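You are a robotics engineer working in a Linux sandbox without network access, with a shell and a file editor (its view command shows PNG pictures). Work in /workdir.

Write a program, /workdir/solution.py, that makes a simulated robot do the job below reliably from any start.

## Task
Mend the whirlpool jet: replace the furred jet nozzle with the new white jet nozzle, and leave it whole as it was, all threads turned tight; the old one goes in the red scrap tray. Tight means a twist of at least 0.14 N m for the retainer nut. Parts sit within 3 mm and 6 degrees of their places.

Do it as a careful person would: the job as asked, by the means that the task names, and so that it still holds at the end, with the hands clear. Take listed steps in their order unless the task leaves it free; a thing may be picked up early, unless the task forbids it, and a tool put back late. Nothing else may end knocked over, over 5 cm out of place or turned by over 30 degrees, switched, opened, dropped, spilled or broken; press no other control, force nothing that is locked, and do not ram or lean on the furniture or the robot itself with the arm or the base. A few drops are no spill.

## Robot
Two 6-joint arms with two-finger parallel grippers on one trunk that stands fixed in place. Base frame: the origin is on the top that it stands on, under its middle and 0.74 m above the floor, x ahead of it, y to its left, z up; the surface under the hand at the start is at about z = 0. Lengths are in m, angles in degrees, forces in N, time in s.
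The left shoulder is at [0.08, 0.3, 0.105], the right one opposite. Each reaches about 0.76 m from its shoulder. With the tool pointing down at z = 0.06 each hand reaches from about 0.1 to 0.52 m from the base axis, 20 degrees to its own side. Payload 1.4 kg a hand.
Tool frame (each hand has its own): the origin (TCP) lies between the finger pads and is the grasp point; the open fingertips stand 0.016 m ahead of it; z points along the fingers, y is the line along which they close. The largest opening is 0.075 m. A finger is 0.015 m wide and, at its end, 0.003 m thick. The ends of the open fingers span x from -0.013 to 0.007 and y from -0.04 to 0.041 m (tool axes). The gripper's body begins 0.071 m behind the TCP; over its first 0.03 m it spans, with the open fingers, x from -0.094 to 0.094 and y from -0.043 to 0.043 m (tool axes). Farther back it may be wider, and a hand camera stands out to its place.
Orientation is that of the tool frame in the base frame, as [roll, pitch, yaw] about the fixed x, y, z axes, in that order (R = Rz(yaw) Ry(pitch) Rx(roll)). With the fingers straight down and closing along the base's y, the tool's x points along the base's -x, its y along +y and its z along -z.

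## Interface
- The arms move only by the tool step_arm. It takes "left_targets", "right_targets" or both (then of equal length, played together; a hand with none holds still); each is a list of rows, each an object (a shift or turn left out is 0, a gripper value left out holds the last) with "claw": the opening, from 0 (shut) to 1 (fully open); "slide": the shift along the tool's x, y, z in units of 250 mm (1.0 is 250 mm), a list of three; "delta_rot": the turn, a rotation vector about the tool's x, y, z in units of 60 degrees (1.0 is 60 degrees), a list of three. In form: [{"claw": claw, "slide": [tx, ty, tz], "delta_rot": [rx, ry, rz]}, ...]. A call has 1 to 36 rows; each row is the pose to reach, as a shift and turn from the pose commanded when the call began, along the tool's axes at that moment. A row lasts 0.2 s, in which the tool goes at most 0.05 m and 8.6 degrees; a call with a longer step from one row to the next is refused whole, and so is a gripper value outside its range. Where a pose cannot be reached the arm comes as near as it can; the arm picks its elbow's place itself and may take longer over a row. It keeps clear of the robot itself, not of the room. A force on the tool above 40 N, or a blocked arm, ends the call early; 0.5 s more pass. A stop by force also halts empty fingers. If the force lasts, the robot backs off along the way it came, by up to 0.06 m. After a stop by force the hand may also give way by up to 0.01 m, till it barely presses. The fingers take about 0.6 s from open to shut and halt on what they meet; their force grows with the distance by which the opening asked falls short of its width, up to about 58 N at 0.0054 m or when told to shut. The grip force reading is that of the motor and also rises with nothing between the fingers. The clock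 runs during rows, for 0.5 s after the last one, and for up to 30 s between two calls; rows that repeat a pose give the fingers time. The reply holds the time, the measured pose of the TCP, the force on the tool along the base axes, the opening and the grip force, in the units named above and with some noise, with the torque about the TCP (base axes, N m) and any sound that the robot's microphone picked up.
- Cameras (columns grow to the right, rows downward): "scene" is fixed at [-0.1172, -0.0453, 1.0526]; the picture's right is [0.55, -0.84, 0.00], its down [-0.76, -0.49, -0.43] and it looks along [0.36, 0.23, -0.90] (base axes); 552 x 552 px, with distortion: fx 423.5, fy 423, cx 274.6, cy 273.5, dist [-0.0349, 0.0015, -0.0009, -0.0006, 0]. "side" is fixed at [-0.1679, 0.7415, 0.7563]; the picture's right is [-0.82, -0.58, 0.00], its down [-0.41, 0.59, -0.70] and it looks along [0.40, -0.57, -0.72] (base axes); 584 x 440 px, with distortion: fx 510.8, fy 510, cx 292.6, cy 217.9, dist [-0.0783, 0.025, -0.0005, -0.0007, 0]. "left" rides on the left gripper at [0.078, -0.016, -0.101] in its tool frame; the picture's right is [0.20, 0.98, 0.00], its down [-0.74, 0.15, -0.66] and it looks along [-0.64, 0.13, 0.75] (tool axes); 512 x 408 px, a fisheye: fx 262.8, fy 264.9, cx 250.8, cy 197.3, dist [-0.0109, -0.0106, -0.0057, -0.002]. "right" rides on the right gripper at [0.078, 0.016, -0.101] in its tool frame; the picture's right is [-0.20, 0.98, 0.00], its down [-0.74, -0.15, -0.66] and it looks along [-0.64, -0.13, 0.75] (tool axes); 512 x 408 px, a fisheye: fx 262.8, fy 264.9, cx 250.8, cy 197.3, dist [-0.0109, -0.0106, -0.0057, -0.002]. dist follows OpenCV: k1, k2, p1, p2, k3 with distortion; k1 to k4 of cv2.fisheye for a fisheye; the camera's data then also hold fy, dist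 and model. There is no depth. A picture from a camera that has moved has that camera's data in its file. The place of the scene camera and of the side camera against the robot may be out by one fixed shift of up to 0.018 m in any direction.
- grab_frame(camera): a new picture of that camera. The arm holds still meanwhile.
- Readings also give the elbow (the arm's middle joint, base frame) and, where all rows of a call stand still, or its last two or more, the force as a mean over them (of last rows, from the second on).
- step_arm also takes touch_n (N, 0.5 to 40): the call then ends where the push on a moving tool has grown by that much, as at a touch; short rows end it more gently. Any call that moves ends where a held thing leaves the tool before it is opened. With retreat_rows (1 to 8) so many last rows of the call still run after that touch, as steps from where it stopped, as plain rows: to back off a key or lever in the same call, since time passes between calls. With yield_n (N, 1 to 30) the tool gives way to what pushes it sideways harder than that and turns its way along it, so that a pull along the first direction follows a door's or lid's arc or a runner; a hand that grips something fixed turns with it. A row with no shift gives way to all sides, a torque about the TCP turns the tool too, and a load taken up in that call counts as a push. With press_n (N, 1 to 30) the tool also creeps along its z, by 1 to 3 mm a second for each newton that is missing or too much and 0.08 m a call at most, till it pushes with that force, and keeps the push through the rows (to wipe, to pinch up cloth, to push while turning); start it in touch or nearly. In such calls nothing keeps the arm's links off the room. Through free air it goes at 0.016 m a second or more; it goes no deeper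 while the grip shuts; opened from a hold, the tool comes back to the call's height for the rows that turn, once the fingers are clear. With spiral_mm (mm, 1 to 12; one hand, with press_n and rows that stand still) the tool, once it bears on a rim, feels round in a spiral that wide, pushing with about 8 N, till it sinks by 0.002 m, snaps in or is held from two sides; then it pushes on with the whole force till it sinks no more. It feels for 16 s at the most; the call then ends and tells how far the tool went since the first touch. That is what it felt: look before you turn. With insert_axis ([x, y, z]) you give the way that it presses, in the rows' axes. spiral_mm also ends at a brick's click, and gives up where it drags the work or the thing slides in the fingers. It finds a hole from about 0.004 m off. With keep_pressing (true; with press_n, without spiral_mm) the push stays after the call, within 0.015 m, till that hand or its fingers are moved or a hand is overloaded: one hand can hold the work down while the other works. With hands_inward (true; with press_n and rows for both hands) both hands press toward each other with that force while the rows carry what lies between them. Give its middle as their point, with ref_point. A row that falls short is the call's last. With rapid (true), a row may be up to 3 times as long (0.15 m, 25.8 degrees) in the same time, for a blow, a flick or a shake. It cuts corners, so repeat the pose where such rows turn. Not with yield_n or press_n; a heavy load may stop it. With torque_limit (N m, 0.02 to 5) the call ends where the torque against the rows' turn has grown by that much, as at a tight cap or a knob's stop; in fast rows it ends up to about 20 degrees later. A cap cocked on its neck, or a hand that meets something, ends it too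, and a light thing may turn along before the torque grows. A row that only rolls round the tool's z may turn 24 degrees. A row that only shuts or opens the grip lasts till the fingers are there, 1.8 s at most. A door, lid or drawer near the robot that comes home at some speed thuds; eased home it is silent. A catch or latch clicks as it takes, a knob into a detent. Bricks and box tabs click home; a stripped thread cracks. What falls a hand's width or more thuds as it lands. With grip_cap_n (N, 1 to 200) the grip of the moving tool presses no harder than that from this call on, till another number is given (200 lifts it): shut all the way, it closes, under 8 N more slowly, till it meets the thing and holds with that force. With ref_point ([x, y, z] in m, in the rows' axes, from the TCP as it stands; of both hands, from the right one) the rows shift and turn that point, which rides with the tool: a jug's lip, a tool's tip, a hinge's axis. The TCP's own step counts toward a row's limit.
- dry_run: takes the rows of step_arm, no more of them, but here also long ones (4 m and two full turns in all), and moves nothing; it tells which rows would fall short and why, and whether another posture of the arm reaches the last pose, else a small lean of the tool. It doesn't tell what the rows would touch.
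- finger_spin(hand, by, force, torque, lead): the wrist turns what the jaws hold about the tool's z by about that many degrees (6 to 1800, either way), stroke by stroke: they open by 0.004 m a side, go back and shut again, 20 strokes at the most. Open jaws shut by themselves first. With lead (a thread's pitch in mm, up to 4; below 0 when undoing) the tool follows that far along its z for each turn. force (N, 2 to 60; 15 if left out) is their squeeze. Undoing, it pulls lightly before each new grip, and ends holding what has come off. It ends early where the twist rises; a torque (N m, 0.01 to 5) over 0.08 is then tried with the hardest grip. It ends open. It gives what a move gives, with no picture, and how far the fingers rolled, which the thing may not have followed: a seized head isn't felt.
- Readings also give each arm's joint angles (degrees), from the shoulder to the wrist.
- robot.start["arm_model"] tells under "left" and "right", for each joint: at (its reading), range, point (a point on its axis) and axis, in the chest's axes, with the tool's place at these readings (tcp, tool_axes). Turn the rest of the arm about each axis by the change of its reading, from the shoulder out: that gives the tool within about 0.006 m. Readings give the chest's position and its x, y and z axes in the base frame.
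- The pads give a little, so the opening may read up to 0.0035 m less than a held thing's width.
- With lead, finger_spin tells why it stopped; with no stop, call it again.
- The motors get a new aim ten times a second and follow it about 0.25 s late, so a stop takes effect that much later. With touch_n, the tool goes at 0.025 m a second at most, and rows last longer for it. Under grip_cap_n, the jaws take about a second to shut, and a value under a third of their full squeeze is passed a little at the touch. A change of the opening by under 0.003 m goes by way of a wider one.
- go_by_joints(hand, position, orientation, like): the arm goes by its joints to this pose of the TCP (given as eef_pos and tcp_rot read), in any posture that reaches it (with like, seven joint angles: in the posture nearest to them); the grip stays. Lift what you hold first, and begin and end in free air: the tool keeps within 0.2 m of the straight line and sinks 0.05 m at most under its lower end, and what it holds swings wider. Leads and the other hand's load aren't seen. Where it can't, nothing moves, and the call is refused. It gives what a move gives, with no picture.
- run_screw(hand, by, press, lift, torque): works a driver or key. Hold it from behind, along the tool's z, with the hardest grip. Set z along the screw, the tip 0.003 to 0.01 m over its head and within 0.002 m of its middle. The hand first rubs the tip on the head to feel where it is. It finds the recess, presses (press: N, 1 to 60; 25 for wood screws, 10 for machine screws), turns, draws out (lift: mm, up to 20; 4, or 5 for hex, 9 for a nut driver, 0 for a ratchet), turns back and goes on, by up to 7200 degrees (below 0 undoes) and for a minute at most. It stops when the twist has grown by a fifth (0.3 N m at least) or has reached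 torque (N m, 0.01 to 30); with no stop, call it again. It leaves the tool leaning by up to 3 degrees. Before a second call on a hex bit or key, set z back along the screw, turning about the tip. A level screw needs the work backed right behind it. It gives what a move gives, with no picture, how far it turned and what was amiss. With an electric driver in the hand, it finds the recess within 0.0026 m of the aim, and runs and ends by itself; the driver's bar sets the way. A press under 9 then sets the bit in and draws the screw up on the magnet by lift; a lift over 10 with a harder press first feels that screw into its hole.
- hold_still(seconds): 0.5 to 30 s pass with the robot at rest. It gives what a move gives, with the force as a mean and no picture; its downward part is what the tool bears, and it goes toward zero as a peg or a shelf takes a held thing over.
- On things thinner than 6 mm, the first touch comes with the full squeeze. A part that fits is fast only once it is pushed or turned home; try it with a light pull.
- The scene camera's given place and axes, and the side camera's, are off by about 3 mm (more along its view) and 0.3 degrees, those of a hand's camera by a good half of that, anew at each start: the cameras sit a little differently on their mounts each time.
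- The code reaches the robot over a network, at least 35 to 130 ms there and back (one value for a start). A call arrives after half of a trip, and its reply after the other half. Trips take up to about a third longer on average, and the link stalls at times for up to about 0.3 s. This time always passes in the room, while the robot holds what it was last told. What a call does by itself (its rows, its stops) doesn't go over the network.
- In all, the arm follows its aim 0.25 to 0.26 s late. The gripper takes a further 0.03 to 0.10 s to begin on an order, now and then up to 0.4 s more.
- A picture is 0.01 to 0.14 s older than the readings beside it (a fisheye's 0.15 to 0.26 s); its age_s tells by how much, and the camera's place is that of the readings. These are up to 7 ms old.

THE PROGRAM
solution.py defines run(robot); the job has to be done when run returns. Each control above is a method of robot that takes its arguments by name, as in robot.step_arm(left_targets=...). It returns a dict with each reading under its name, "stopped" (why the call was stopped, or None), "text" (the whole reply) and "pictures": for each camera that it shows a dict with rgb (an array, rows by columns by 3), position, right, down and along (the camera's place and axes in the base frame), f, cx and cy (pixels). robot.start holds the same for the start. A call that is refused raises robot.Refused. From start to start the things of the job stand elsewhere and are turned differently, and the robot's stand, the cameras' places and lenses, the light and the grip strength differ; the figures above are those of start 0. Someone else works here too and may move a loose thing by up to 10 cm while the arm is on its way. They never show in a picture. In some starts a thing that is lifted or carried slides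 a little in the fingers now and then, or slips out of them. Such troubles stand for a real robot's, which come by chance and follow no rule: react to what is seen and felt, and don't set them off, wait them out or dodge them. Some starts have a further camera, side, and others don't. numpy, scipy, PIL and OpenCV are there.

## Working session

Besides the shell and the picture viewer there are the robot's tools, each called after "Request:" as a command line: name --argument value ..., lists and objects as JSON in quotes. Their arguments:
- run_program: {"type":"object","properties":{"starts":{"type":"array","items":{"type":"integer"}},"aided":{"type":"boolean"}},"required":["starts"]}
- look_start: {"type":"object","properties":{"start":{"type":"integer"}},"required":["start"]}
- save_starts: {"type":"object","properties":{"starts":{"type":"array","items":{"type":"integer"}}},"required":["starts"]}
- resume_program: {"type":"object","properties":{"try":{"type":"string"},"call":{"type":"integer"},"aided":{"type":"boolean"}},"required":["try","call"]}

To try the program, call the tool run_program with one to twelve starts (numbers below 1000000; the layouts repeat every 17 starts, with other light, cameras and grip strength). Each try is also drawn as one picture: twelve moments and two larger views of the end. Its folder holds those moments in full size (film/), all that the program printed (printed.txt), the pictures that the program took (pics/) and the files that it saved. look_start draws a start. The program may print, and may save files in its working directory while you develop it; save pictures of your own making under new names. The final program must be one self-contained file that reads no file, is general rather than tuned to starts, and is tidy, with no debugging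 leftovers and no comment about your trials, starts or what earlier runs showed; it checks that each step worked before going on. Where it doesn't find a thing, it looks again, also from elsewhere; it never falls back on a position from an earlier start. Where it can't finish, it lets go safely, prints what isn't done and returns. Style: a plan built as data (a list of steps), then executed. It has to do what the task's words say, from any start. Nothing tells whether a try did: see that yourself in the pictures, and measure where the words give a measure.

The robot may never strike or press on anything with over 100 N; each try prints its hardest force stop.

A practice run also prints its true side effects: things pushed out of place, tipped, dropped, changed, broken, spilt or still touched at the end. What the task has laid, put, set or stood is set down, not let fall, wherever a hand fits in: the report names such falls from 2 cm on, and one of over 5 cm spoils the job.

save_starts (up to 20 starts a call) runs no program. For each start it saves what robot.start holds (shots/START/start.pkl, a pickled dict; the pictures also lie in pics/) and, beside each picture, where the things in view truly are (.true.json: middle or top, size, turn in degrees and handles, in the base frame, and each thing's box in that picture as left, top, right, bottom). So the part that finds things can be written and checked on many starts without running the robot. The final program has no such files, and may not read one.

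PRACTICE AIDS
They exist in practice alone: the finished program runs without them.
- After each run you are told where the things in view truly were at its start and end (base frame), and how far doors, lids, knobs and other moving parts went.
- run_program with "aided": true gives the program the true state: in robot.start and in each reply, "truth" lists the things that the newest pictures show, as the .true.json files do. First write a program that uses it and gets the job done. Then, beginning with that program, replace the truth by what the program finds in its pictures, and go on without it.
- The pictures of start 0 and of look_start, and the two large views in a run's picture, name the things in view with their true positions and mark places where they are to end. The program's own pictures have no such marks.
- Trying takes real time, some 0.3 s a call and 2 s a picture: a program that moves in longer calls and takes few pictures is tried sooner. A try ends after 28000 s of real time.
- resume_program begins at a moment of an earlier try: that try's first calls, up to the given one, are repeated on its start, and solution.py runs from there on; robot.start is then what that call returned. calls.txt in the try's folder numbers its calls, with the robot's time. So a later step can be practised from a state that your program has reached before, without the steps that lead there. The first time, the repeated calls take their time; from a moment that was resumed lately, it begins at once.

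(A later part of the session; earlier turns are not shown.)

```bash
cd /workdir; cat src/p4_arm.py
```

```text
# ---------------------------------------------------------------- the arm

FINGER = millimetres((15.5, -6.5, 7, 3), (-8, -25, 8, 6.5), (-40, -66, 11, 22), (-62, -86, 11, 26))  # z, x, x, thickness
FINGER_EDGE = np.array(millimetres((7, 6.3, -7.7), (7, 2.3, 14.8), (6, 0, 15), (-6.2, 0, 14.5), (-28, 0, -15)))
PALM = millimetres((-94, 11), (-45, 45), (-100, -66))
WRIST = millimetres((-89, 1), (-45, 45), (-240, -100))
BALL = np.vstack([circle(1, 0, 12)[0], circle(0.7, 0.7, 6)[0], circle(0.7, -0.7, 6)[0], Z, -Z])
PAD = 10 * MM           # the pads hold a part this far ahead of the TCP
FULL_OPENING = 75 * MM
OUT_OF_REACH = 'the arm cannot reach there'


def finger_pieces(opening):
    """The convex pieces of both fingers, as points on their surface."""
    pieces = []
    for side in (-1, 1):
        for near, far in zip(FINGER[:-1], FINGER[1:]):
            pieces.append(np.array([[x, side * (opening / 2 + y), z]
                                    for z, back, front, thickness in np.linspace(near, far, 5)
                                    for x in np.linspace(back, front, 4) for y in (0, thickness)]))
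    return pieces


def finger_outline(opening):
    return joined([polyline((FINGER_EDGE + opening / 2 * Y) * [1, side, 1], 1.5 * MM) for side in (-1, 1)])


def box_points(box):
    return grid(*[np.linspace(low, high, 5) for low, high in box])


class Chain:
    """Kinematics of the six joints of one arm."""

    JOINTS = [0, 1, 3, 4, 5, 6]

    def __init__(self, start, hand):
        model, chest = start['arm_model'][hand], np.array(start['chest position'])
        self.home, self.limits, self.points, self.axes = (
            np.array(model[key], float)[self.JOINTS] for key in ('at', 'range', 'point', 'axis'))
        self.points, self.axes = self.points + chest, unit(self.axes)
        self.tool = frame(model['tcp'] + chest, Rotation.from_matrix(np.array(model['tool_axes']).T).as_matrix())
        self.base = self.points[0] * [1, 1, 0]

    def links(self, joints):
        """The tool's pose, and a point and the direction of each joint's axis."""
        pose, points, axes = np.eye(4), [], []
        for point, axis, angle in zip(self.points, self.axes, joints - self.home):
            points.append(apply(pose, point))
            axes.append(pose[:3, :3] @ axis)
            rotation = turn(axis * angle)
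            pose = pose @ frame(point - rotation @ point, rotation)
        return pose @ self.tool, np.array(points), np.array(axes)

    def pose(self, joints):
        return self.links(joints)[0]

    def corrected(self, offsets, lift):
        """The chain with its joints so far off their readings; where it starts, the tool's place is read rightly."""
        other = copy.copy(self)
        other.home = self.home - offsets
        shift = self.tool[:3, 3] + lift * Z - other.pose(self.home)[:3, 3]
        other.points, other.tool, other.base = self.points + shift, shifted(self.tool, shift), self.base + shift * [1, 1, 0]
        return other

    def solve(self, goal, near=None):
        if near is None:
            near = self.home.copy()
            near[0] += self.axes[0, 2] * wrapped(heading(goal[:3, 3] - self.base) - heading(self.tool[:3, 3] - self.base))
        joints = np.array(near, float)
        for _ in range(50):
            pose, points, axes = self.links(joints)
            jacobian = np.r_[np.cross(axes, pose[:3, 3] - points).T, axes.T]
            miss = difference(pose, goal) * np.repeat([MM, np.pi / 180], 3)
            step = np.degrees(np.linalg.solve(jacobian.T @ jacobian + 1e-6 * np.eye(6), jacobian.T @ miss))
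            joints += step / max(1, abs(step).max() / 20)
            if abs(step).max() < 1e-3:
                break
        return joints


class Arm:
    """One arm: its moves, with the joints' friction and the errors of their readings allowed for."""

    FRICTION = np.array([0.18, 0.8, 0.88, 0.38, 0.6, 0.6])     # by about so much a joint stays short of its aim
    SLOWNESS = np.array([0, 0, 0, 0.8, 0.8, 0.8])               # by so many rows the wrist trails the other joints
    FINEST = np.array([0.09, 0.15, 0.08, 0.3, 0.35, 0.6])        # smaller corrections of a joint are not tried
    REST = 4                                                    # rows that the joints need to come to rest
    HELD_UP = 5.0                                               # a joint that stays so far short has met something
    MOST_ROWS = 24

    def __init__(self, robot, hand):
        self.robot, self.hand = robot, hand
        self.chain = Chain(robot.start, hand)   # as the robot reckons it
        self.actual = self.chain                # as the hand's camera shows it
        self.base = self.chain.base
        self.joints = self.chain.home
        self.friction, self.sag = self.FRICTION.copy(), np.zeros(6)
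        self.margin = 2.5                       # that the joints keep from their stops
        self.sounds = []
        self.read(robot.start)
        self.aim = self.joints.copy()
        self.opening = FULL_OPENING
        self.mount = self.given_mount = inverse(self.pose) @ View.given_pose(robot.start['pictures'][hand])

    def read(self, reply):
        self.reply = reply
        rotation = Rotation.from_euler('xyz', reply[self.hand + '_tcp_rot'], degrees=True).as_matrix()
        self.joints = self.chain.solve(frame(reply[self.hand + '_eef_pos'], rotation), self.joints)
        self.width = reply[self.hand + '_grip_width']
        self.sounds += [reply['heard']] if reply.get('heard') else []

    @property
    def pose(self):
        return self.actual.pose(self.joints)

    @property
    def twist(self):
        return self.reply[self.hand + '_torque'][2]

    def bearing(self, place):
        return heading(place - self.actual.base)

    def leeway(self, joints):
        """How far the joints are from the nearest of their stops."""
        low, high = self.chain.limits.T
        return np.minimum(joints - low, high - joints).min()

    def within_reach(self, pose):
        joints = self.actual.solve(pose)
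        return self.leeway(joints) > self.margin and abs(difference(self.actual.pose(joints), pose)).max() < 0.5

    def eased(self, pose):
        """The pose, leaned as far as it takes to keep the wrist off its stop."""
        for _ in range(6):
            joints = self.actual.solve(pose)
            excess = joints[3] - (self.chain.limits[3, 1] - self.margin - 0.5)
            if excess < 0.1:
                break
            axis = self.actual.links(joints)[2][3]
            pose = frame(pose[:3, 3], turn(-0.7 * excess * axis) @ pose[:3, :3])
        return pose

    def rows(self, path):
        """A path of the joints as rows for the robot; the turns run on past half a turn."""
        back, rows, last = inverse(self.chain.pose(self.aim)), [], np.zeros(3)
        for joints in path:
            step = back @ self.chain.pose(joints)
            ways = np.array([turn_of(step), turn_of(step) - 360 * unit(turn_of(step))])
            last = ways[length(ways - last).argmin()]
            rows.append({'claw': self.opening / FULL_OPENING, 'slide': (step[:3, 3] / 0.25).tolist(),
                         'delta_rot': (last / 60).tolist()})
        return rows

    def rehearse(self, path):
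        """What the robot says of this path of the joints, without moving."""
        return self.robot.dry_run(**{self.hand + '_targets': self.rows(path)})['text']

    def heed(self, report):
        """Where a joint's aim has met its stop after all, keep further off the stops from now on."""
        if 'at its end' in report:
            self.margin = min(self.margin + 1.5, 9)

    def keeps_off_itself(self, *poses):
        """Can the arm go from each of these poses to the next without meeting the robot?"""
        stations = [self.actual.solve(pose) for pose in poses]
        path = [stations[0]] + [joints for a, b in zip(stations[:-1], stations[1:]) for joints in np.linspace(a, b, 7)[1:]]
        lead_in = np.linspace(self.aim, stations[0], 5)[1:-1]
        short = re.search(r'fall short: row ([\d, ]+)', self.rehearse([*lead_in, *path]))
        return not short or max(map(int, re.findall(r'\d+', short[1]))) <= len(lead_in)

    def can_take(self, pose, rise, margin):
        """Can the tool take this pose, coming down from so far above, and stray from it toward the robot by a margin?"""
        above = self.eased(shifted(pose, rise * Z))
        astray = [shifted(pose, margin * (unit((middle - pose[:3, 3]) * [1, 1, 0]) - Z)) for middle in (0, self.base)]
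        return self.within_reach(pose) and self.within_reach(above) and self.keeps_off_itself(above, pose, *astray)

    def play(self, path, **options):
        """Aim the joints along a path. Returns why the robot stopped early, if it did."""
        fine = [self.aim]
        for joints in path:
            step = difference(self.chain.pose(fine[-1]), self.chain.pose(joints))
            fine += list(np.linspace(fine[-1], joints, 2 + int(max(length(step[:3]) / 45, length(step[3:]) / 8.2)))[1:])
        for piece in batches(fine[1:], self.MOST_ROWS):
            self.read(self.robot.step_arm(**{self.hand + '_targets': self.rows(piece)}, **options))
            stopped = self.reply['stopped'] or ('out of reach' in self.reply['text'] and OUT_OF_REACH)
            if stopped:
                self.heed(self.reply['text'])
                self.aim = self.joints.copy()
                return stopped
            self.aim = piece[-1]
        return None

    def follow(self, path, free=True, **options):
        """Take the joints along a path, each aimed ahead by what holds it back; slowly where the robot itself is close."""
        if self.leeway(path[-1]) < 0:
            return OUT_OF_REACH
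        before, (low, high) = self.joints, self.chain.limits.T
        for slowdown, ahead in ((1, True), (4, True), (4, False)):
            steps = np.repeat(np.diff([before, *path], axis=0), slowdown, axis=0) / slowdown
            sides = np.sign(steps) * (abs(steps) * len(steps) > self.FINEST)
            aims = before + np.cumsum(steps, axis=0) + ahead * (sides * self.friction + self.sag)
            aims = np.clip([*(aims + ahead * steps * self.SLOWNESS), aims[-1]], low + self.margin - 1, high - self.margin + 1)
            report = self.rehearse(aims[np.linspace(0, len(steps), min(len(aims), 36)).astype(int)])
            if 'fall short' not in report:
                break
            self.heed(report)
        else:
            return OUT_OF_REACH
        stopped = self.play([*aims, *[aims[-1]] * (self.REST - 1)], **options)
        if free and not stopped:
            if abs(self.aim - self.joints)[:5].max() > self.HELD_UP:
                self.relax()
                return 'the arm has met something'
            if ahead:
                self.learn_friction(sides[-1], (self.joints - before) * sides[-1])
        return stopped

    def learn_friction(self, sides, ways):
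        """Joints that have moved freely show how far they stay short of their aims."""
        error = (self.aim - self.joints - sides * self.friction - self.sag) * (sides != 0)
        astray = (abs(error) > 0.7) & (ways > 0.2)
        slight = np.clip(error, -0.4, 0.4) * (~astray & (ways < 3))
        sag = self.sag + 0.25 * slight
        self.sag = np.clip(sag, -0.8, 0.8)
        self.aim = self.aim - error * astray - (sag - self.sag)
        self.friction = np.clip(self.friction + 0.12 * slight * sides, 0.5 * self.FRICTION, 1.6 * self.FRICTION)

    def through(self, poses, **options):
        """Take the tool through these poses. A wrist joint that would hardly move stays, and the others make up for it."""
        path = [self.joints]
        for pose in poses:
            path.append(self.actual.solve(pose, path[-1]))
        drift = np.array(path[1:]) - self.joints
        idle = (abs(drift).max(0) < self.FINEST) & (np.arange(6) >= 3)
        levers = self.levers()
        drift[:, :3] += np.linalg.solve(levers[:, :3], levers[:, idle] @ drift[:, idle].T).T
        return self.follow(self.joints + drift * ~idle, **options)

    def levers(self):
        """How far the tool goes for one degree of each joint."""
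        pose, points, axes = self.actual.links(self.joints)
        return np.radians(np.cross(axes, pose[:3, 3] - points).T)

    def line(self, goal, pace=25 * MM, **options):
        """Go straight to a pose, by pace in each row."""
        now = self.pose
        way = difference(now, goal)
        count = 1 + int(max(length(way[:3]) * MM / pace, length(way[3:]) / 7))
        return self.through([frame(now[:3, 3] + share * way[:3] * MM, turn(share * way[3:]) @ now[:3, :3])
                             for share in np.arange(1, count + 1) / count], **options)

    def swing(self, goal, pace):
        """Go to a pose with all joints turning evenly."""
        target, way = self.actual.solve(goal), difference(self.pose, goal)
        count = 1 + int(max(length(way[:3]) * MM / pace, abs(target - self.joints).max() / 7, length(way[3:]) / 7))
        return self.follow(np.linspace(self.joints, target, count + 1)[1:])

    def settle(self, goal, tolerance, tries=3):
        """Correct the tool's pose till it is that close to the goal; its height counts less."""
        for _ in range(tries):
            miss = difference(self.pose, goal)
            if length(miss[:3] * [1, 1, 0.5]) * MM < tolerance and length(miss[3:5]) < 0.8:
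                break
            self.through([goal])

    def relax(self):
        """Stop pushing on what the hand touches."""
        self.play([self.joints + self.sag] * 2)

    def set_fingers(self, opening, rows=3, **options):
        self.opening = opening
        self.play([self.aim] * rows, **options)

    def surface(self, opening):
        """Points on the hand, in the tool's frame."""
        camera = self.mount[:3, 3] + box_points([(-16 * MM, 16 * MM)] * 3)[::4]
        stalk = np.linspace(self.mount[:3, 3], [0, 0, -0.11], 5)
        return np.vstack([*finger_pieces(opening), box_points(PALM), box_points(WRIST), camera, stalk])

    def motor(self, pose):
        """Points on the wrist's motor, which stands out from the hand away from the arm's base."""
        wrist = apply(pose, np.mean(WRIST, axis=1))
        outward = unit((wrist - self.base) * [1, 1, 0])
        return np.vstack([wrist + reach * outward + 35 * MM * BALL for reach in (55 * MM, 100 * MM)])

    def look(self):
        """A picture of the hand's camera, with the hand masked."""
        picture = self.robot.grab_frame(camera=self.hand)['pictures'][self.hand]
        self.joints = self.chain.solve(View.given_pose(picture) @ inverse(self.given_mount), self.joints)
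        view, pose = View(picture, self.pose @ self.mount), self.pose
        for piece in [*finger_pieces(self.width), box_points(PALM), box_points(WRIST)]:
            view.hide(apply(pose, piece), 4)
        return view

    def hide_in(self, view):
        """Mask this arm in a picture of a fixed camera."""
        pose, points, _ = self.chain.links(self.chain.solve(self.pose, self.joints))
        knuckles = [self.base, *points[1:4], apply(pose, np.mean(WRIST, axis=1))]
        for a, b in zip(knuckles[:-1], knuckles[1:]):
            view.hide(np.vstack([a + 45 * MM * BALL, b + 45 * MM * BALL]), 1)
        view.hide(apply(pose, self.surface(self.width)), 2)
        view.hide(self.motor(pose), 1)

    def find_fingers(self, view):
        """How far the fingers show from where the camera's mount puts them, in the tool's frame; None if unclear."""
        bare = View(view.lens)
        bare.pose = self.mount
        outline = finger_outline(FULL_OPENING)
        shifts = grid(span(5 * MM, 0.5 * MM), span(5 * MM, 0.5 * MM), span(4 * MM, MM))
        rough = frame(shifts[bare.edge_scores(*outline, shifts).argmax()])
        pose, share = bare.fit(lambda eye: outline, rough, np.array([2, 2, 2, 0.2, 0.2, 0.2]))
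        return pose[:3, 3] if share > 0.7 else None
```

```bash
cd /workdir; cat dev/lg.sh; ls runs/041_start104 | head -20; ls -la runs/041_start104/*.txt; bash dev/lg.sh 041_start104 280 520 | cut -c1-170 | head -150
```

```text
#!/bin/bash
# lg.sh run from to
awk -F'[][]' -v n=${2:-0} -v m=${3:-99999} '$2+0>=n && $2+0<=m || $2==""' /workdir/runs/${1%/}/log.txt | sed "s/'//g; s/  */ /g; s/, /,/g; s/\[ /[/g; s/ \]/]/g; s/\. / /g; s/\.\]/]/g"
calls.pkl
calls.txt
film
film.png
log.txt
pics
printed.txt
solution.py
-rw-r--r-- 1 agent agent  232962 Jan  1  1970 runs/041_start104/calls.txt
-rw-r--r-- 1 agent agent 1088631 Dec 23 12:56 runs/041_start104/log.txt
-rw-r--r-- 1 agent agent       0 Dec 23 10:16 runs/041_start104/printed.txt
[283] mv t298 n5 <[230.5 286.7 145] z[-0.2 0.5] y174> lag [-0.4 0.4 -0.8 0.5 -0 -0.6] F [-3.4 2.2 -3.1] Tz -0.02 w 13.6 
[285] mv t302 n12 <[193.3 113.8 142.4] z[-0.2 -0] y-175> lag [0.1 0.1 -1 0.2 -0.5 -0.9] F [-3.2 4.3 -3.8] Tz 0.03 w 13.6 
[287] mv t303 n5 <[194.1 116.3 118.2] z[-0 -0.1] y-178> lag [-0.2 -1.4 1 0.4 -0.1 0.5] F [2.5 -4.5 2.3] Tz 0.05 w 13.6 
[288] look S[230 287 61]/-90/0 W[138 248 18]/136/0 N[317 428 11]/-109/0 R[313 149 17]/-115/0 F[194 120 94]/-82/1 T[191 117 13]/-157/0
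[288] fit_part (furred nozzle) -> (<[194 116.4 76.8] z[0.1 0.3] y2>,0.75)
[288] in_hand <[-0.1 0.2 41.3] z[-0 0.3] y180>
[289] tray True <[194 112 18.2] z[0 0] y25>
[293] mv t308 n13 <[198.5 112.2 117.7] z[0.4 0.6] y123> lag [0.5 -0.3 -0.2 0.2 -0 -0.3] F [-2.1 5.8 -3.5] Tz -0.07 w 13.6 
[295] mv t310 n6 <[197.4 108.8 79.7] z[0.9 -0.6] y125> lag [0.4 0.5 1.7 0.2 -0.8 -1.2] F [0.3 0.2 2.3] Tz -0.05 w 13.6 
[296] look S[230 287 61]/-90/0 W[138 248 18]/136/0 N[317 428 11]/-109/0 R[313 149 17]/-115/0 F[199 114 56]/-138/1 T[191 117 13]/-157/0
[296] fit_part (furred nozzle) -> (<[198.4 108.6 38] z[-0.5 0.6] y-55>,0.75)
[296] in_hand <[-0.1 0.2 41.3] z[-0 0.3] y180>
[296] in_tray () -> True
[298] mv t313 n8 <[194.2 114.7 50.1] z[0.3 0.5] y123> lag [0.4 0.6 0.5 -0 -0.3 -1] F [0.7 -0.2 2.9] Tz 0.06 w 13.6 
[300] mv t315 n7 <[194.1 114.5 45.3] z[0.5 0.5] y123> lag [0.6 0.8 0.7 -0.3 -0.3 -0.6] F [1.9 -0.4 4.7] Tz 0.03 w 13.6 
[302] mv t317 n7 <[194 114.2 44.9] z[0.3 0.4] y123> lag [0.4 1.1 1.5 -1.4 -0.9 -0.5] F [1.3 -1.1 8.2] Tz 0.03 w 13.6 
[302] lower () -> -0.00046
[303] mv t318 n2 <[194.7 115.5 45.6] z[0.4 0.4] y124> lag [0.1 -0.1 -0 0.3 -0.3 -0.5] F [-0.1 -1.1 1.8] Tz -0.01 w 13.6 
[304] mv t320 n3 <[194.5 115.5 45.7] z[0.4 0.5] y124> lag [-0 -0.2 0 0.2 -0.4 -0.6] F [-0.4 -0.3 0.3] Tz -0.04 w 31.7 
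[306] mv t322 n9 <[194.5 118.1 97.7] z[0.3 0.8] y124> lag [0.2 -0.9 -1 0.5 -0.2 -0.3] F [-0.9 0.5 -4] Tz -0.03 w 31.7 
[307] look S[230 287 61]/-90/0 W[138 248 18]/136/0 N[317 428 11]/-109/0 R[313 149 17]/-115/0 F[196 122 22]/-140/0 T[191 117 13]/-157/0
[307] fit_part (furred nozzle) -> (<[196.4 116.6 3.6] z[0.1 0] y-0>,0.47)
[308] plan_grip (furred nozzle) -> (<[194.5 114.6 4] z[0 0] y-56>,<[0 0 40] z[0 0] y180>)
[312] mv t326 n5 <[194.7 115.5 97.9] z[0.1 0.1] y124> lag [-0.1 0.7 -1 -0.1 -0.8 -0.2] F [-4.1 4.5 -2.6] Tz -0.05 w 74.6 
[314] mv t328 n5 <[194.1 115.5 87.7] z[0 0.4] y123> lag [0.1 0.5 0.9 -0.3 -0.4 -0.5] F [0.3 -0.1 2.7] Tz 0.00 w 74.6 
[315] look S[230 287 61]/-90/0 W[138 248 18]/136/0 N[317 428 11]/-109/0 R[313 149 17]/-115/0 F[196 122 22]/-140/0 T[191 117 13]/-157/0
[315] fit_part (furred nozzle) -> (<[195.9 115.7 2.7] z[-0 0.1] y0>,0.429)
[315] fit_part (furred nozzle) -> (<[195.9 115.7 2.7] z[-0 0.1] y0>,0.429)
[315] fit_part (furred nozzle) -> (<[179.6 181.2 4.2] z[0 -0.1] y0>,0.2)
[315] fit_part (furred nozzle) -> (<[167.9 224.8 4] z[0.1 -0] y0>,0.298)
[315] confirm (furred nozzle) -> False
[319] mv t331 n6 <[193.4 118.6 132.7] z[-0.2 0.8] y124> lag [0 -0.8 -0.7 -0 -0.3 -0.4] F [-0.8 0.6 -3.1] Tz 0.02 w 74.6 
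[321] mv t332 n5 <[194.6 106.1 130.3] z[0.6 -0.5] y122> lag [0.5 0.5 -0.6 0.4 -0.5 -0.2] F [-2.4 5.8 -3.6] Tz -0.01 w 74.6 
[322] look S[230 287 61]/-90/0 W[138 248 18]/136/0 N[317 428 11]/-109/0 R[313 149 17]/-115/0 F[196 122 22]/-140/0 T[191 117 13]/-157/0
[323] likely_places (furred nozzle) -> ([195.2 115.4 0])
[327] mv t336 n8 <[130.1 168.9 128] z[0.3 -0.2] y115> lag [0.2 -0.4 0.1 1.7 -0.5 -0.8] F [2.3 -3.3 3] Tz 0.05 w 74.6 
[328] look S[230 287 61]/-90/0 W[138 248 18]/136/0 N[317 428 11]/-109/0 R[313 149 17]/-115/0 F[196 122 22]/-140/0 T[191 117 13]/-157/0
[329] likely_places (furred nozzle) -> ([197.7 112.9 0])
[333] mv t340 n11 <[193 26 134.2] z[0.5 -0.7] y114> lag [0.4 0.7 0.1 0.8 -0.4 -0.1] F [-2 7.4 -4.1] Tz -0.04 w 74.6 
[334] look S[230 287 61]/-90/0 W[138 248 18]/136/0 N[317 428 11]/-109/0 R[313 149 17]/-115/0 F[196 122 22]/-140/0 T[191 117 13]/-157/0
[335] likely_places (furred nozzle) -> ([147.7 -92.1 0],[192.7 115.4 0])
[336] plan_grip (furred nozzle) -> (<[147.7 -92.1 0] z[0 0] y-108>,<[0 0 40] z[0 0] y180>)
[340] mv t346 n12 <[151.4 -91.3 137.2] z[1.1 -5.3] y60> lag [0.6 0.8 -0.5 0.5 -0.5 0.1] F [-1.4 11.5 -5.6] Tz -0.05 w 74.6 
[342] mv t348 n7 <[148.4 -90.3 88.2] z[0.2 -0.1] y63> lag [0.6 0.9 1.2 -0.5 -0.2 -1.3] F [0.2 -1.2 2.9] Tz -0.08 w 74.6 
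[343] look S[230 287 61]/-90/0 W[138 248 18]/136/0 N[317 428 11]/-109/0 R[313 149 17]/-115/0 F[196 122 22]/-140/0 T[191 117 13]/-157/0
[343] fit_part (furred nozzle) -> (<[140.1 -88.1 -2.3] z[-0.3 -0.2] y-0>,0.206)
[343] fit_part (furred nozzle) -> (<[145.8 -114 1.7] z[0 0] y-0>,0.159)
[343] fit_part (furred nozzle) -> (<[141 -134.3 0.1] z[0.4 0] y-0>,0.219)
[343] fit_part (furred nozzle) -> (<[137.9 -209.5 -0.1] z[-0.1 0] y0>,0.28)
[343] fit_part (furred nozzle) -> (<[140.1 -88.1 -2.3] z[-0.3 -0.2] y-0>,0.206)
[343] confirm (furred nozzle) -> False
[347] mv t352 n6 <[151.2 -89.4 133.8] z[0.9 -3.8] y63> lag [0.3 -1.4 0.7 -0.5 -0.4 -0.5] F [-1.2 3.9 -4.2] Tz 0.06 w 74.6 
[349] mv t356 n15 <[332.5 89.3 124.3] z[-0.1 0.6] y60> lag [-0 -1.5 0.1 0.7 -0.6 -0.1] F [5.3 -6.2 3] Tz 0.00 w 74.6 
[350] look S[230 287 61]/-90/0 W[138 248 18]/136/0 N[317 428 11]/-109/0 R[313 149 17]/-115/0 F[196 122 22]/-140/0 T[191 117 13]/-157/0
[351] likely_places (furred nozzle) -> ([230.2 57.9 0])
[352] plan_grip (furred nozzle) -> (<[230.2 57.9 0] z[0 0] y-56>,<[0 0 40] z[0 0] y180>)
[356] mv t362 n15 <[230.8 55.5 121.4] z[-0.2 0.6] y126> lag [0.4 -2.2 1.6 -0.2 -1 -2.2] F [4.4 -5.4 2.5] Tz 0.06 w 74.6 
[358] mv t364 n6 <[234.8 54.2 88.1] z[1 -1] y122> lag [0.4 -1 1.7 0.4 -0.4 0.5] F [4.1 -5.4 1.6] Tz 0.06 w 74.6 
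[359] look W[138 248 18]/136/0 N[317 428 11]/-109/0 R[313 149 17]/-115/0 F[196 122 22]/-140/0 T[191 117 13]/-157/0
[359] fit_part (furred nozzle) -> (<[219.7 35.9 3.3] z[-0 0] y0>,0.242)
[359] fit_part (furred nozzle) -> (<[195.3 116 -0.4] z[-0.2 0.1] y0>,0.585)
[360] plan_grip (furred nozzle) -> (<[195.3 116 -0.4] z[0 0] y-56>,<[0 0 40] z[0 0] y180>)
[364] mv t368 n7 <[195.2 117.4 89.3] z[0.2 0.1] y125> lag [-0.1 -0.8 0.9 -0.3 -0.5 -0.4] F [2 -4.9 2.2] Tz -0.04 w 74.6 
[366] mv t370 n5 <[195.1 116.5 84.5] z[0.4 -0] y124> lag [0.4 0.9 0.6 0.1 -0.4 -1.3] F [0.7 -0.9 2.7] Tz 0.07 w 74.6 
[367] look S[230 287 61]/-90/0 W[138 248 18]/136/0 N[317 428 11]/-109/0 R[313 149 17]/-115/0 F[196 122 22]/-140/0 T[191 117 13]/-157/0
[367] fit_part (furred nozzle) -> (<[197.7 113.5 -1.9] z[-0.2 0.6] y0>,0.5)
[367] fit_part (furred nozzle) -> (<[197.7 113.5 -1.9] z[-0.2 0.6] y0>,0.5)
[367] fit_part (furred nozzle) -> (<[181.2 177.3 0.1] z[0 0.3] y-0>,0.201)
[367] fit_part (furred nozzle) -> (<[169 222.7 0.6] z[-0 -0.1] y-0>,0.221)
[367] confirm (furred nozzle) -> False
[371] mv t374 n6 <[194.1 120 133.4] z[0.5 0] y124> lag [0.2 -0.3 -0.8 0.1 -0.4 -0.6] F [0.3 0 -2.8] Tz -0.01 w 74.6 
[373] mv t377 n11 <[96.1 31.4 129.8] z[0.1 -0.1] y153> lag [0.3 0.6 -0.8 0.5 -1 -1.7] F [-0.9 5.9 -3.2] Tz 0.05 w 74.6 
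[374] look S[230 287 61]/-90/0 W[138 248 18]/136/0 N[317 428 11]/-109/0 R[313 149 17]/-115/0 F[196 122 22]/-140/0 T[191 117 13]/-157/0
[375] likely_places (furred nozzle) -> ()
[379] mv t382 n18 <[339.2 283.1 131.3] z[1.3 -0.7] y154> lag [-0.9 -0 0.4 1.1 0.2 0.4] F [-7.1 0.8 -4.3] Tz -0.05 w 74.6 
[380] look S[230 287 61]/-90/0 W[138 248 18]/136/0 N[317 428 11]/-109/0 R[313 149 17]/-115/0 F[196 122 22]/-140/0 T[191 117 13]/-157/0
[381] likely_places (furred nozzle) -> ()
[385] mv t388 n12 <[156.2 308.6 128.4] z[0.2 -0.5] y159> lag [-3.5 -0.1 -0.2 1.4 0.7 -3.8] F [2 -2.1 3.1] Tz -0.10 w 74.6 
[386] look S[230 287 61]/-90/0 W[138 248 18]/136/0 N[317 428 11]/-109/0 R[313 149 17]/-115/0 F[196 122 22]/-140/0 T[191 117 13]/-157/0
[387] likely_places (furred nozzle) -> ()
[391] mv t394 n19 <[202.9 -59.6 135.4] z[1.4 -1.6] y171> lag [4.2 -2 4.7 -1 -0.2 -0.6] F [-4 8.1 -4.9] Tz 0.08 w 74.6 
[392] look S[230 287 61]/-90/0 W[138 248 18]/136/0 N[317 428 11]/-109/0 R[313 149 17]/-115/0 F[196 122 22]/-140/0 T[191 117 13]/-157/0
[393] likely_places (furred nozzle) -> ([140.2 -119.6 0],[140.2 -87.1 0])
[394] DRY left hand would fall short: row 10 (row 10: the arm would meet the other arm; short by 0.0
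[395] plan_grip (furred nozzle) -> (<[140.2 -119.6 0] z[0 0] y-80>,<[0 0 40] z[0 0] y180>)
[399] mv t400 n15 <[141.3 -111.8 138] z[1.1 -7.7] y98> lag [0.6 0.9 -0.8 -0.9 -0.6 0.4] F [-1.4 13 -6.2] Tz -0.03 w 74.6 
[402] mv t404 n16 <[140.4 -121.6 85.7] z[0.4 -3.5] y101> lag [0.4 1 0.5 0.6 -0.3 -1.1] F [-0.1 1.9 1.9] Tz -0.07 w 74.6 
[403] look S[230 287 61]/-90/0 W[138 248 18]/136/0 N[317 428 11]/-109/0 R[313 149 17]/-115/0 F[196 122 22]/-140/0
[403] fit_part (furred nozzle) -> (<[134.7 -114.6 1.4] z[-0.2 0.1] y0>,0.148)
[403] fit_part (furred nozzle) -> (<[135.9 -208.5 -1.1] z[-0.3 -0] y-0>,0.237)
[403] fit_part (furred nozzle) -> (<[191.3 -196.4 1.4] z[0.5 0.1] y-0>,0.234)
[403] fit_part (furred nozzle) -> (<[139.3 -88 0.2] z[-0 -0] y-0>,0.132)
[403] confirm (furred nozzle) -> False
[407] mv t408 n7 <[143.3 -125.4 127.1] z[3.3 -18.3] y102> lag [0.2 -1.6 1.1 0.6 -0.6 -0.8] F [1.2 -9.1 3.5] Tz 0.03 w 74.6 
[410] mv t415 n26 <[241.7 406.6 127.3] z[-0.2 -0.7] y108> lag [0.7 0.8 -1 0.6 0.4 0.3] F [4.3 -0.1 2.8] Tz -0.04 w 74.6 
[411] look S[230 287 61]/-90/0 W[138 248 18]/136/0 N[317 428 11]/-109/0 R[313 149 17]/-115/0 F[196 122 22]/-140/0 T[191 117 13]/-157/0
[412] likely_places (furred nozzle) -> ()
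[416] mv t420 n15 <[375.9 190.7 134] z[0 -0.9] y101> lag [1.7 -0.1 1.1 0 1.1 -0.2] F [-7.2 4 -4.5] Tz -0.03 w 74.6 
[417] look S[230 287 61]/-90/0 W[138 248 18]/136/0 N[317 428 11]/-109/0 R[313 149 17]/-115/0 F[196 122 22]/-140/0 T[191 117 13]/-157/0
[418] likely_places (furred nozzle) -> ()
[422] mv t425 n13 <[349.8 -13 136.1] z[7.2 -9.8] y91> lag [0.5 1 -0.9 0 0.9 -0] F [-6.9 9 -5.1] Tz -0.08 w 74.6 
[424] mv t427 n5 <[350.6 -12.2 130.1] z[7.1 -9.6] y91> lag [0.3 0.1 0.5 0.2 1 -0.6] F [3.3 -4.1 3.8] Tz 0.01 w 74.6 
[425] look S[230 287 61]/-90/0 W[138 248 18]/136/0 R[313 149 17]/-115/0 F[196 122 22]/-140/0 T[191 117 13]/-157/0
[426] likely_places (furred nozzle) -> ()
[430] mv t434 n24 <[208 443.5 127.2] z[-0.8 0.2] y132> lag [-0.8 -0.5 -0.4 1 0.2 -1.1] F [4.9 0.9 2.5] Tz 0.06 w 74.6 
[431] look S[230 287 61]/-90/0 W[138 248 18]/136/0 N[317 428 11]/-109/0 R[313 149 17]/-115/0 F[196 122 22]/-140/0 T[191 117 13]/-157/0
[432] likely_places (furred nozzle) -> ()
[436] mv t437 n6 <[208.2 443.2 158.4] z[-0.8 0] y132> lag [-0.1 0.7 -1.4 1.2 -0 -0.8] F [-3.5 -2.6 -4.4] Tz 0.03 w 74.6 
[438] mv t440 n11 <[367 429.6 162.9] z[0.8 -0.5] y138> lag [0.3 0.6 -0.1 0.7 0 -0.4] F [-6.9 -1.2 -4.8] Tz -0.03 w 74.6 
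[439] look S[230 287 61]/-90/0 W[138 248 18]/136/0 N[317 428 11]/-109/0 R[313 149 17]/-115/0 F[196 122 22]/-140/0
[440] likely_places (furred nozzle) -> ()
[444] mv t443 n6 <[367.3 430.6 204.9] z[8.4 1.9] y138> lag [0.2 -1 -0.4 0.5 -0.1 -0.5] F [-1.2 -0.6 -3.6] Tz 0.08 w 74.6 
[446] mv t447 n14 <[127.6 442 203.5] z[11.5 13.6] y134> lag [-0.7 -0.3 0.8 -1.1 0.2 -0.7] F [0.8 0.5 3.9] Tz -0.09 w 74.6 
[448] mv t448 n6 <[130.8 443.8 158.3] z[3.4 3.5] y134> lag [-0.4 0.4 0.5 -0.7 -0.3 -0.7] F [0.5 0.1 3.2] Tz -0.02 w 74.6 
[449] look S[230 287 61]/-90/0 W[138 248 18]/136/0 N[317 428 11]/-109/0 R[313 149 17]/-115/0 F[196 122 22]/-140/0
[450] likely_places (furred nozzle) -> ()
[454] mv t453 n7 <[128.9 440.6 208.2] z[13.8 15] y134> lag [0 -0.1 -1.1 -0.8 0.2 -0.4] F [-0.4 -0.3 -4] Tz -0.02 w 74.6 
[458] mv t466 n31 <[23.8 453 207.5] z[-12.3 17.1] y36> lag [-2.5 -0.4 0.6 0.2 -1.5 -2.5] F [1.3 2.7 3.2] Tz 0.01 w 74.6 
[460] mv t469 n7 <[26.5 447.3 157.5] z[-2.8 4.6] y34> lag [0.4 -0.1 0.6 -0.8 -0.4 0.8] F [1 1.6 3.2] Tz 0.03 w 74.6 
[461] look S[230 287 61]/-90/0 W[138 248 18]/136/0 N[317 428 11]/-109/0 R[313 149 17]/-115/0 F[196 122 22]/-140/0
[462] likely_places (furred nozzle) -> ()
[462] put the furred nozzle in the scrap tray: the furred nozzle was not found
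[463] mv t470 n2 <[27.2 447.1 158.9] z[-3.3 5.2] y35> lag [0.6 0.4 -0.2 0.3 0.2 -0.7] F [-1.3 0.1 0.7] Tz -0.07 w 74.6 
[465] mv t472 n5 <[29.4 444.6 161.8] z[-4.3 7] y35> lag [0.1 0.5 0.6 -0.9 0.2 -1.4] F [-3.2 0.5 4.1] Tz -0.08 w 74.6 
[465] ===== put the furred nozzle in the scrap tray
[469] mv t475 n8 <[29.8 444.4 241.1] z[-15.7 24.1] y35> lag [-1.4 -1.2 -0.8 -0.9 -1.1 -2.1] F [-2.2 -0.6 -3.9] Tz -0.12 w 74.6 
[473] mv t488 n30 <[203.3 115.3 247] z[10.5 -16.3] y123> lag [2.6 1 -0.2 0.1 0.7 1.5] F [-1.6 4.2 -6.8] Tz -0.09 w 74.6 
[475] mv t491 n10 <[193.1 119.6 121.4] z[-0.1 0.3] y126> lag [1 1.5 -0.3 -0.8 0.5 -1.3] F [1.3 0.7 2.5] Tz -0.06 w 74.6 
[476] look S[230 287 61]/-90/0 W[138 248 18]/136/0 N[317 428 11]/-109/0 R[313 149 17]/-115/0 F[196 122 22]/-140/0 T[191 117 13]/-157/0
[476] fit_part (furred nozzle) -> (<[197.7 113.7 -2] z[-0.6 1.3] y0>,0.445)
[476] fit_part (furred nozzle) -> (<[187.2 109.7 15.2] z[49.8 25.6] y-150>,0.282)
[476] fit_part (furred nozzle) -> (<[188 111.4 14.9] z[54.6 12.7] y-165>,0.19)
[476] fit_part (furred nozzle) -> (<[132.9 105.5 13.8] z[13.6 54.6] y-105>,0.195)
[476] fit_part (furred nozzle) -> (<[123.1 108.5 13] z[24.6 50.2] y-120>,0.267)
[476] fit_part (furred nozzle) -> (<[191.7 108.1 15.5] z[39.1 40.2] y-135>,0.278)
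[476] fallen_poses (furred nozzle) -> (<[197.7 113.7 -2] z[-0.6 1.3] y0>)
[477] plan_grip (furred nozzle) -> (<[197.7 113.7 -2] z[-0.6 1.3] y-56>,<[0 0 40] z[0 0] y180>)
[481] mv t496 n5 <[198.1 115.4 121.7] z[-0 0.3] y124> lag [0.7 0.7 -1 -0.3 -0.1 -0.8] F [-2.5 4.1 -3] Tz 0.06 w 74.6 
[483] mv t498 n6 <[198.8 113 85.2] z[0.3 -0.2] y124> lag [0.8 0.9 1 -0.8 0.1 -0.6] F [0.4 -0.2 3] Tz 0.05 w 74.6 
[484] look S[230 287 61]/-90/0 W[138 248 18]/136/0 N[317 428 11]/-109/0 R[313 149 17]/-115/0 F[196 122 22]/-140/0 T[191 117 13]/-157/0
[484] fit_part (furred nozzle) -> (<[197.4 113.2 -3] z[-0.2 0.8] y-0>,0.525)
[484] confirm (furred nozzle) -> True
[485] plan_grip (furred nozzle) -> (<[197.4 113.2 -3] z[-0.6 1.3] y-56>,<[0 0 40] z[0 0] y180>)
[488] mv t501 n5 <[198 116.1 87.8] z[0.9 -1.2] y124> lag [0.6 -0.5 0.9 -1.2 -0.2 -0.3] F [1.8 -4.5 1.5] Tz 0.04 w 53.6 
[490] mv t503 n6 <[198.4 113.9 58.9] z[1 -1.2] y124> lag [0.8 0.7 0.8 -0.6 -0.1 -0.6] F [-0.1 0.2 1.8] Tz -0.05 w 31.5 
[491] look S[230 287 61]/-90/0 W[138 248 18]/136/0 N[317 428 11]/-109/0 R[313 149 17]/-115/0 F[196 122 22]/-140/0 T[191 117 13]/-157/0
[491] fit_part (furred nozzle) -> (<[198.1 112.6 -2.1] z[-0.4 1.1] y0>,0.43)
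[492] plan_grip (furred nozzle) -> (<[197.4 113.2 -3] z[-0.6 1.3] y-56>,<[0 0 40] z[0 0] y180>)
[496] mv t507 n5 <[198.4 116.4 84.3] z[0.7 -0.8] y124> lag [0.6 -0.8 -0.6 -0.4 -0 -0.5] F [-0.9 -0.6 -3.1] Tz 0.06 w 74.9 
[498] mv t508 n5 <[199.3 112.9 81.9] z[0.1 0] y124> lag [0.9 0.5 -0.8 0.6 -0.1 -0.1] F [-2.8 4.5 -2.8] Tz -0.03 w 74.9 
```

```bash
cd /workdir; cat dev/multi.py; ls runs/041_start104/pics | head -50 | tr '\n' ' '; cat src/p3_things.py
```

```text
import pickle,sys,numpy as np,cv2,glob
sys.path.insert(0,'/workdir/dev')
from mont import mont
# multi.py cols scale crop|- run:idx ...   (idx: last picture at or before the call)
cols=int(sys.argv[1]); S=float(sys.argv[2]); crop=None if sys.argv[3]=='-' else [int(x) for x in sys.argv[3].split(',')]
ims=[]; cache={}
for a in sys.argv[4:]:
    r,i=a.split(':'); i=int(i); r=r.replace('_','_start')
    if r not in cache: cache={r:pickle.load(open('/workdir/runs/%s/calls.pkl'%r,'rb'))}
    c=cache[r]
    while not c[i][2].get('pictures'): i-=1
    m=list(c[i][2]['pictures'].values())[0]['rgb'][...,::-1]
    if crop: m=m[crop[1]:crop[3],crop[0]:crop[2]]
    m=cv2.resize(m,None,fx=S,fy=S,interpolation=cv2.INTER_CUBIC if S>1 else cv2.INTER_AREA); cv2.putText(m,a.split(':')[0]+':%d'%i,(5,18),0,0.55,(0,255,255),2); ims.append(m)
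mont(ims,'/workdir/v/a.png',cols,1.0)
000_left.json 000_left.png 000_right.json 000_right.png 000_scene.json 000_scene.png 000_side.json 000_side.png 008_left.json 008_left.png 015_left.json 015_left.png 016_scene.json 016_scene.png 023_left.json 023_left.png 030_left.json 030_left.png 031_scene.json 031_scene.png 038_left.json 038_left.png 042_left.json 042_left.png 1021_left.json 1021_left.png 1043_left.json 1043_left.png 1050_left.json 1050_left.png 1051_scene.json 1051_scene.png 1058_left.json 1058_left.png 1059_scene.json 1059_scene.png 1064_left.json 1064_left.png 1065_scene.json 1065_scene.png 1072_left.json 1072_left.png 1073_scene.json 1073_scene.png 1082_left.json 1082_left.png 1083_scene.json 1083_scene.png 1092_left.json 1092_left.png 

# ---------------------------------------------------------------- the things of the job

@dataclass(frozen=True, eq=False)
class Part:
    """A round part. Its frame has the origin in the middle of its foot and z along its axis."""
    name: str
    walls: tuple        # (radius, from, to) of its cylinders
    rims: tuple         # (radius, height) of its sharp circular edges
    ball: tuple         # (radius, height) of its ball, if it has one
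    face: tuple         # (radius, height) of a circle that shows its colour
    colour: str         # the colour map in which it stands out
    grasp: float        # height over its foot at which the pads hold it
    width: float        # across the place where it is held
    opening: float      # of the fingers on the way to it
    squeeze: float      # N
    seat: float         # height of its foot over the plate when it is in place
    parallax: float     # held over the jet, it is so much nearer to the hand's camera than it shows

    def __eq__(self, other):
        return isinstance(other, Part) and self.name == other.name

    def __hash__(self):
        return hash(self.name)

    def resting(self, pose):
        """The part as it is held when it is taken up from this pose: a nozzle that lies is held by its ball."""
        return replace(self, grasp=self.ball[1], width=25 * MM, opening=46 * MM) if self.ball and lies(pose) else self

    @property
    def height(self):
        return max(top for _, _, top in self.walls)

    @property
    def radius(self):
        return max([wall[0] for wall in self.walls] + list(self.ball[:1]))

    def contains(self, points, margin=0.0):
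        radius, z = length(points[..., :2]), points[..., 2]
        inside = np.zeros(z.shape, bool)
        for wall, low, high in self.walls:
            inside |= (radius < wall + margin) & (z > low - margin) & (z < high + margin)
        if self.ball:
            inside |= (np.hypot(radius, z - self.ball[1]) < self.ball[0] + margin) & (z > -margin)
        return inside

    def outline(self, eye):
        """Points and tangents of the edges that show from the eye."""
        pieces = [circle(radius, height, int(radius / (0.45 * MM)) + 8) for radius, height in self.rims]
        for radius, low, high in self.walls:
            if length(eye[:2]) > 1.5 * radius:
                for side in (-1, 1):
                    edge = radius * turn((heading(eye) + side * np.degrees(np.arccos(radius / length(eye[:2])))) * Z) @ X
                    pieces.append(polyline(np.array([edge + low * Z, edge + high * Z]), 3 * MM))
        if self.ball:
            radius, middle = self.ball[0], self.ball[1] * Z
            ahead = radius ** 2 / length(eye - middle)
            points, tangents = circle(np.sqrt(radius ** 2 - ahead ** 2), ahead, 44)
            facing = frame(middle, aligning(Z, eye - middle))
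            pieces.append((apply(facing, points), tangents @ facing[:3, :3].T))
        points, tangents = joined(pieces)
        rays = points[:, None] + unit(eye - points)[:, None] * np.arange(1, 45)[:, None] * 1.5 * MM
        shown = ~self.contains(rays, -0.3 * MM).any(1) & (points[:, 2] > -1e-6)
        return points[shown], tangents[shown]

    @cached_property
    def hull(self):
        rings = [(radius, z) for radius, low, high in self.walls for z in (low, high)]
        if self.ball:
            radius, middle = self.ball
            rings += [(np.sqrt(radius ** 2 - (z - middle) ** 2), z) for z in np.linspace(0, middle + 0.8 * radius, 6)]
        return np.vstack([circle(radius, z, 24)[0] for radius, z in rings])

    def tipped(self, angle):
        """Its pose on a level floor when it is tipped about y by this angle."""
        rotation = turn(angle * Y)
        return frame(-(self.hull @ rotation[2]).min() * Z, rotation)

    @property
    def stances(self):
        """The poses in which it can rest on a level floor."""
        lying = [frame(rotation=turn(yaw * Z)) @ self.tipped(LYING) for yaw in range(0, 360, 15)]
        return [frame(), *lying] if self.ball else [frame()]


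def millimetres(*rows):
    return tuple(tuple(value * MM for value in row) for row in rows)


def nozzle(name, colour):
    return Part(name, walls=millimetres((7.7, 19.5, 36)), rims=millimetres((7.7, 36), (4.5, 36)), ball=(13 * MM, 9 * MM),
                face=(8 * MM, 12 * MM), colour=colour, grasp=30 * MM, width=14 * MM, opening=32 * MM, squeeze=20,
                seat=9 * MM, parallax=0.6 * MM)


RING = Part('trim ring', walls=millimetres((28.3, 3.2, 34), (31.8, 0, 3.2)),
            rims=millimetres((28.3, 34), (12.1, 34), (31.8, 0)), ball=(), face=(20 * MM, 34 * MM), colour='foreign',
            grasp=16 * MM, width=55.7 * MM, opening=75 * MM, squeeze=30, seat=0.0, parallax=0.0)
NUT = Part('retainer nut', walls=millimetres((24.25, 0, 20.4)), rims=millimetres((24.25, 20.4), (10.7, 20.4), (24.25, 0)),
           ball=(), face=(17 * MM, 20 * MM), colour='grey', grasp=10.5 * MM, width=47.5 * MM, opening=68 * MM, squeeze=30,
           seat=8 * MM, parallax=0.8 * MM)
FURRED = nozzle('furred nozzle', 'brown')
WHITE = nozzle('white nozzle', 'white')
LYING = 102             # a nozzle that lies on its side is tipped by so much

PLATE_HALF, PLATE_TOP, PLATE_THICKNESS = np.array([50, 55.9]) * MM, 56 * MM, 3.5 * MM
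BOARD_HALF, BOARD_TOP = np.array([51, 77]) * MM, 12 * MM
BOSS_RADIUS, BOSS_HEIGHT = 19.5 * MM, 19 * MM
TRAY_HALF, TRAY_RIM, TRAY_FLOOR = np.array([42.5, 60]) * MM, 26 * MM, 4 * MM


def lies(pose):
    return pose[2, 2] < 0.3


def plate_outline(eye):
    """The plate's border: of a side that faces the eye, the lower edge shows."""
    corners, pieces = rectangle(PLATE_HALF, 0), []
    for a, b in zip(corners[:-1], corners[1:]):
        facing = np.cross(b - a, Z) @ (eye - a) > 0
        pieces.append(polyline(np.array([a, b]) - facing * PLATE_THICKNESS * Z, 3.5 * MM))
    return joined(pieces)


@dataclass
class Block:
    """An upright prism on the table that the hand has to keep clear of."""
    pose: np.ndarray
    half: np.ndarray
    top: float
    rounding: float = 0.0

    @classmethod
    def round(cls, place, radius, top):
        return cls(frame(place), np.array([radius, radius]), top, radius)

    def distance(self, points):
        beyond = abs(apply(inverse(self.pose), points)[..., :2]) - self.half + self.rounding
        aside = length(np.maximum(beyond, 0)) + np.minimum(beyond.max(-1), 0) - self.rounding
        over = points[..., 2] - self.top
        return np.hypot(np.maximum(aside, 0), np.maximum(over, 0)) + np.minimum(np.maximum(aside, over), 0)

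    @property
    def hull(self):
        rim = circle(self.rounding, 0, 20)[0] if self.rounding else polyline(rectangle(self.half, 0), 5 * MM)[0]
        foot = apply(self.pose, rim) * [1, 1, 0]
        return np.vstack([foot, foot + self.top * Z])


class Table:
    """Where the table is bare and where something unknown stands on it, by the vote of several pictures."""

    CELL = 4 * MM
    XS, YS = np.arange(-0.1, 0.7, CELL), np.arange(-0.8, 0.8, CELL)

    def __init__(self, views, side=np.inf):
        points = grid(self.XS, self.YS, [0.0]).reshape(len(self.XS), len(self.YS), 3)
        self.seen, self.bare = np.zeros((2, *points.shape[:2]))
        for view in views:
            cells = view.cells(view.project(points))
            visible = (view.clear[cells] > 0) & view.overlooks(points, 1.5) & (view.wood[cells] >= 0.9 * view.burnt[cells])
            self.seen += visible
            self.bare += visible * view.wood[cells]
        unknown = self.without_specks(self.bare < 0.45 * self.seen) | (points[..., 1] / side > 1)
        unknown |= ~self.without_specks(~unknown, 7)
        self.to_unknown = self.distances(unknown)
        self.to_doubtful = self.distances(unknown | self.without_specks(self.seen == 0))
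        self.to_beyond = self.distances(self.without_specks(unknown, 23))

    @staticmethod
    def without_specks(mask, size=5):
        disc = cv2.getStructuringElement(cv2.MORPH_ELLIPSE, (size, size))
        return cv2.morphologyEx(mask.astype(np.uint8), cv2.MORPH_OPEN, disc) > 0

    def distances(self, mask):
        outside, inside = (cv2.distanceTransform(side.astype(np.uint8), cv2.DIST_L2, 5) for side in (~mask, mask))
        return np.minimum((outside - inside) * self.CELL, 1.0)

    def read(self, field, points):
        cells = (points[..., :2] - [self.XS[0], self.YS[0]]) / self.CELL
        return map_coordinates(field, np.moveaxis(cells, -1, 0), order=1, mode='nearest')

    def distance(self, points):
        """To what is unknown, which is taken to be the taller the wider it is."""
        aside, over = self.read(self.to_unknown, points), points[..., 2] - 50 * MM
        return np.maximum(aside, np.minimum(over, (over + 3 * (aside + 20 * MM)) / 3.2))


# ---------------------------------------------------------------- finding things in pictures

def best_of(fits):
    return max(fits, key=lambda fit: fit[1])


def peaks(places, scores, least):
    """The three best places that are well apart, as far as they score this much."""
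    found = []
    while len(found) < 3 and scores.max(initial=0) > least:
        found.append(places[scores.argmax()])
        scores = scores * (length(places - found[-1]) > 25 * MM)
    return found


def find_rectangle(view, image, half, height, places):
    """The level rectangle that the colour map fills best, and a score up to 1."""
    places = places * [1, 1, 0] + height * Z
    rough = (view.mean(image, places[:, None] + circle(0.85 * min(half), 0, 16)[0], 0.3)
             - view.mean(image, places[:, None] + circle(1.15 * length(half), 0, 16)[0]))
    places = places[np.argsort(-rough)[:300]]
    inner, outer = (polyline(rectangle(half + margin, 0), 12 * MM)[0] for margin in (-7 * MM, 7 * MM))
    yaws = np.arange(-90, 90, 5)
    scores = np.array([view.mean(image, places[:, None] + inner @ turn(yaw * Z).T, 0.5)
                       * view.mean(1 - image, places[:, None] + outer @ turn(yaw * Z).T, 0.5) for yaw in yaws])
    rows, columns = np.nonzero(scores >= scores.max() - 0.02)
    near = length(places[columns] - places[scores.max(0).argmax()]) < 20 * MM
    yaw = np.degrees(np.angle(np.exp(2j * np.radians(yaws[rows[near]])).mean())) / 2
    pose = frame(places[columns[near]].mean(0), turn(yaw * Z))
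    return pose, scores.max() * np.sqrt(view.sees(apply(pose, outer)).mean())


def find_side(views, base):
    """The y of the table's side beyond an arm's base: the one straight edge on which pictures from several places agree."""
    line = polyline(np.array([0 * X, 0.38 * X]) + 1.5 * base[1] * Y, 5 * MM)
    ys = np.sign(base[1]) * np.arange(abs(base[1]) + 30 * MM, 0.8, 2 * MM)
    scores = sum(view.edge_scores(*line, (ys[:, None] - 1.5 * base[1]) * Y, unseen=0.2) - 0.2 for view in views)
    return ys[scores.argmax() if scores.max() > 0.15 else -1]


def in_tray(view, place):
    """Does red show all round this place?"""
    return view.mean(view.red, place + circle(24 * MM, 0, 24)[0], 0.25) > 0.7


def fit_plate(view, guess, tilt=3.0):
    """The plate's pose near a good guess, which may be tilted by about so much, and the share of its border that was met."""
    shifts = grid(span(8 * MM, MM), span(8 * MM, MM), span(6 * MM, 3 * MM))
    points, tangents = plate_outline(apply(inverse(guess), view.eye))
    scores = view.edge_scores(apply(guess, points), tangents @ guess[:3, :3].T, shifts, 'plate', 2)
    return view.fit(plate_outline, shifted(guess, shifts[scores.argmax()]), np.array([6, 6, 6, tilt, tilt, 3]), 'plate',
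                    (7, 5, 3, 2, 1.5))


def find_plate(view, near):
    """The same from a poor guess; the plate is almost square, so both ways round are tried."""
    rough, _ = find_rectangle(view, view.pale, PLATE_HALF, PLATE_TOP, patch(near, 60 * MM, 3 * MM))
    fits = [fit_plate(view, rough @ frame(rotation=turn(yaw * Z))) for yaw in (0, 90)]
    return best_of(fit_plate(view, pose) for pose, _ in fits)


def fit_part(view, part, guess, reach, spread):
    """The part's pose within reach (along its own axes) of a guess, and the share of its edges that were met."""
    shifts = grid(*[span(extent, MM) for extent in reach]) @ guess[:3, :3].T
    points, tangents = part.outline(apply(inverse(guess), view.eye))
    scores = view.edge_scores(apply(guess, points), tangents @ guess[:3, :3].T, shifts)
    scores -= 0.02 * length(shifts) / length(np.array(reach))
    return view.fit(part.outline, shifted(guess, shifts[scores.argmax()]), np.array([*spread, 0.01]))


def part_scores(view, part, rotation, places, slack=1):
    """For each place of its foot, from 0 to 1: does the part stand there, turned like this?"""
    colour = view.mean(getattr(view, part.colour), places[:, None] + circle(*part.face, 10)[0] @ rotation.T, 0.5)
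    scores = np.zeros(len(places))
    colour = ramp(colour, 0.2, 0.7)
    likely = np.flatnonzero(colour > 0.3)
    tiles = np.floor(places[likely, :2] / (0.2 * view.eye[2])) @ [1, 1000]
    for tile in np.unique(tiles):
        some = likely[tiles == tile]
        pose = frame(places[some].mean(0), rotation)
        points, tangents = part.outline(apply(inverse(pose), view.eye))
        scores[some] = view.edge_scores(points @ rotation.T, tangents @ rotation.T, places[some], slack=slack)
    return scores * colour
```

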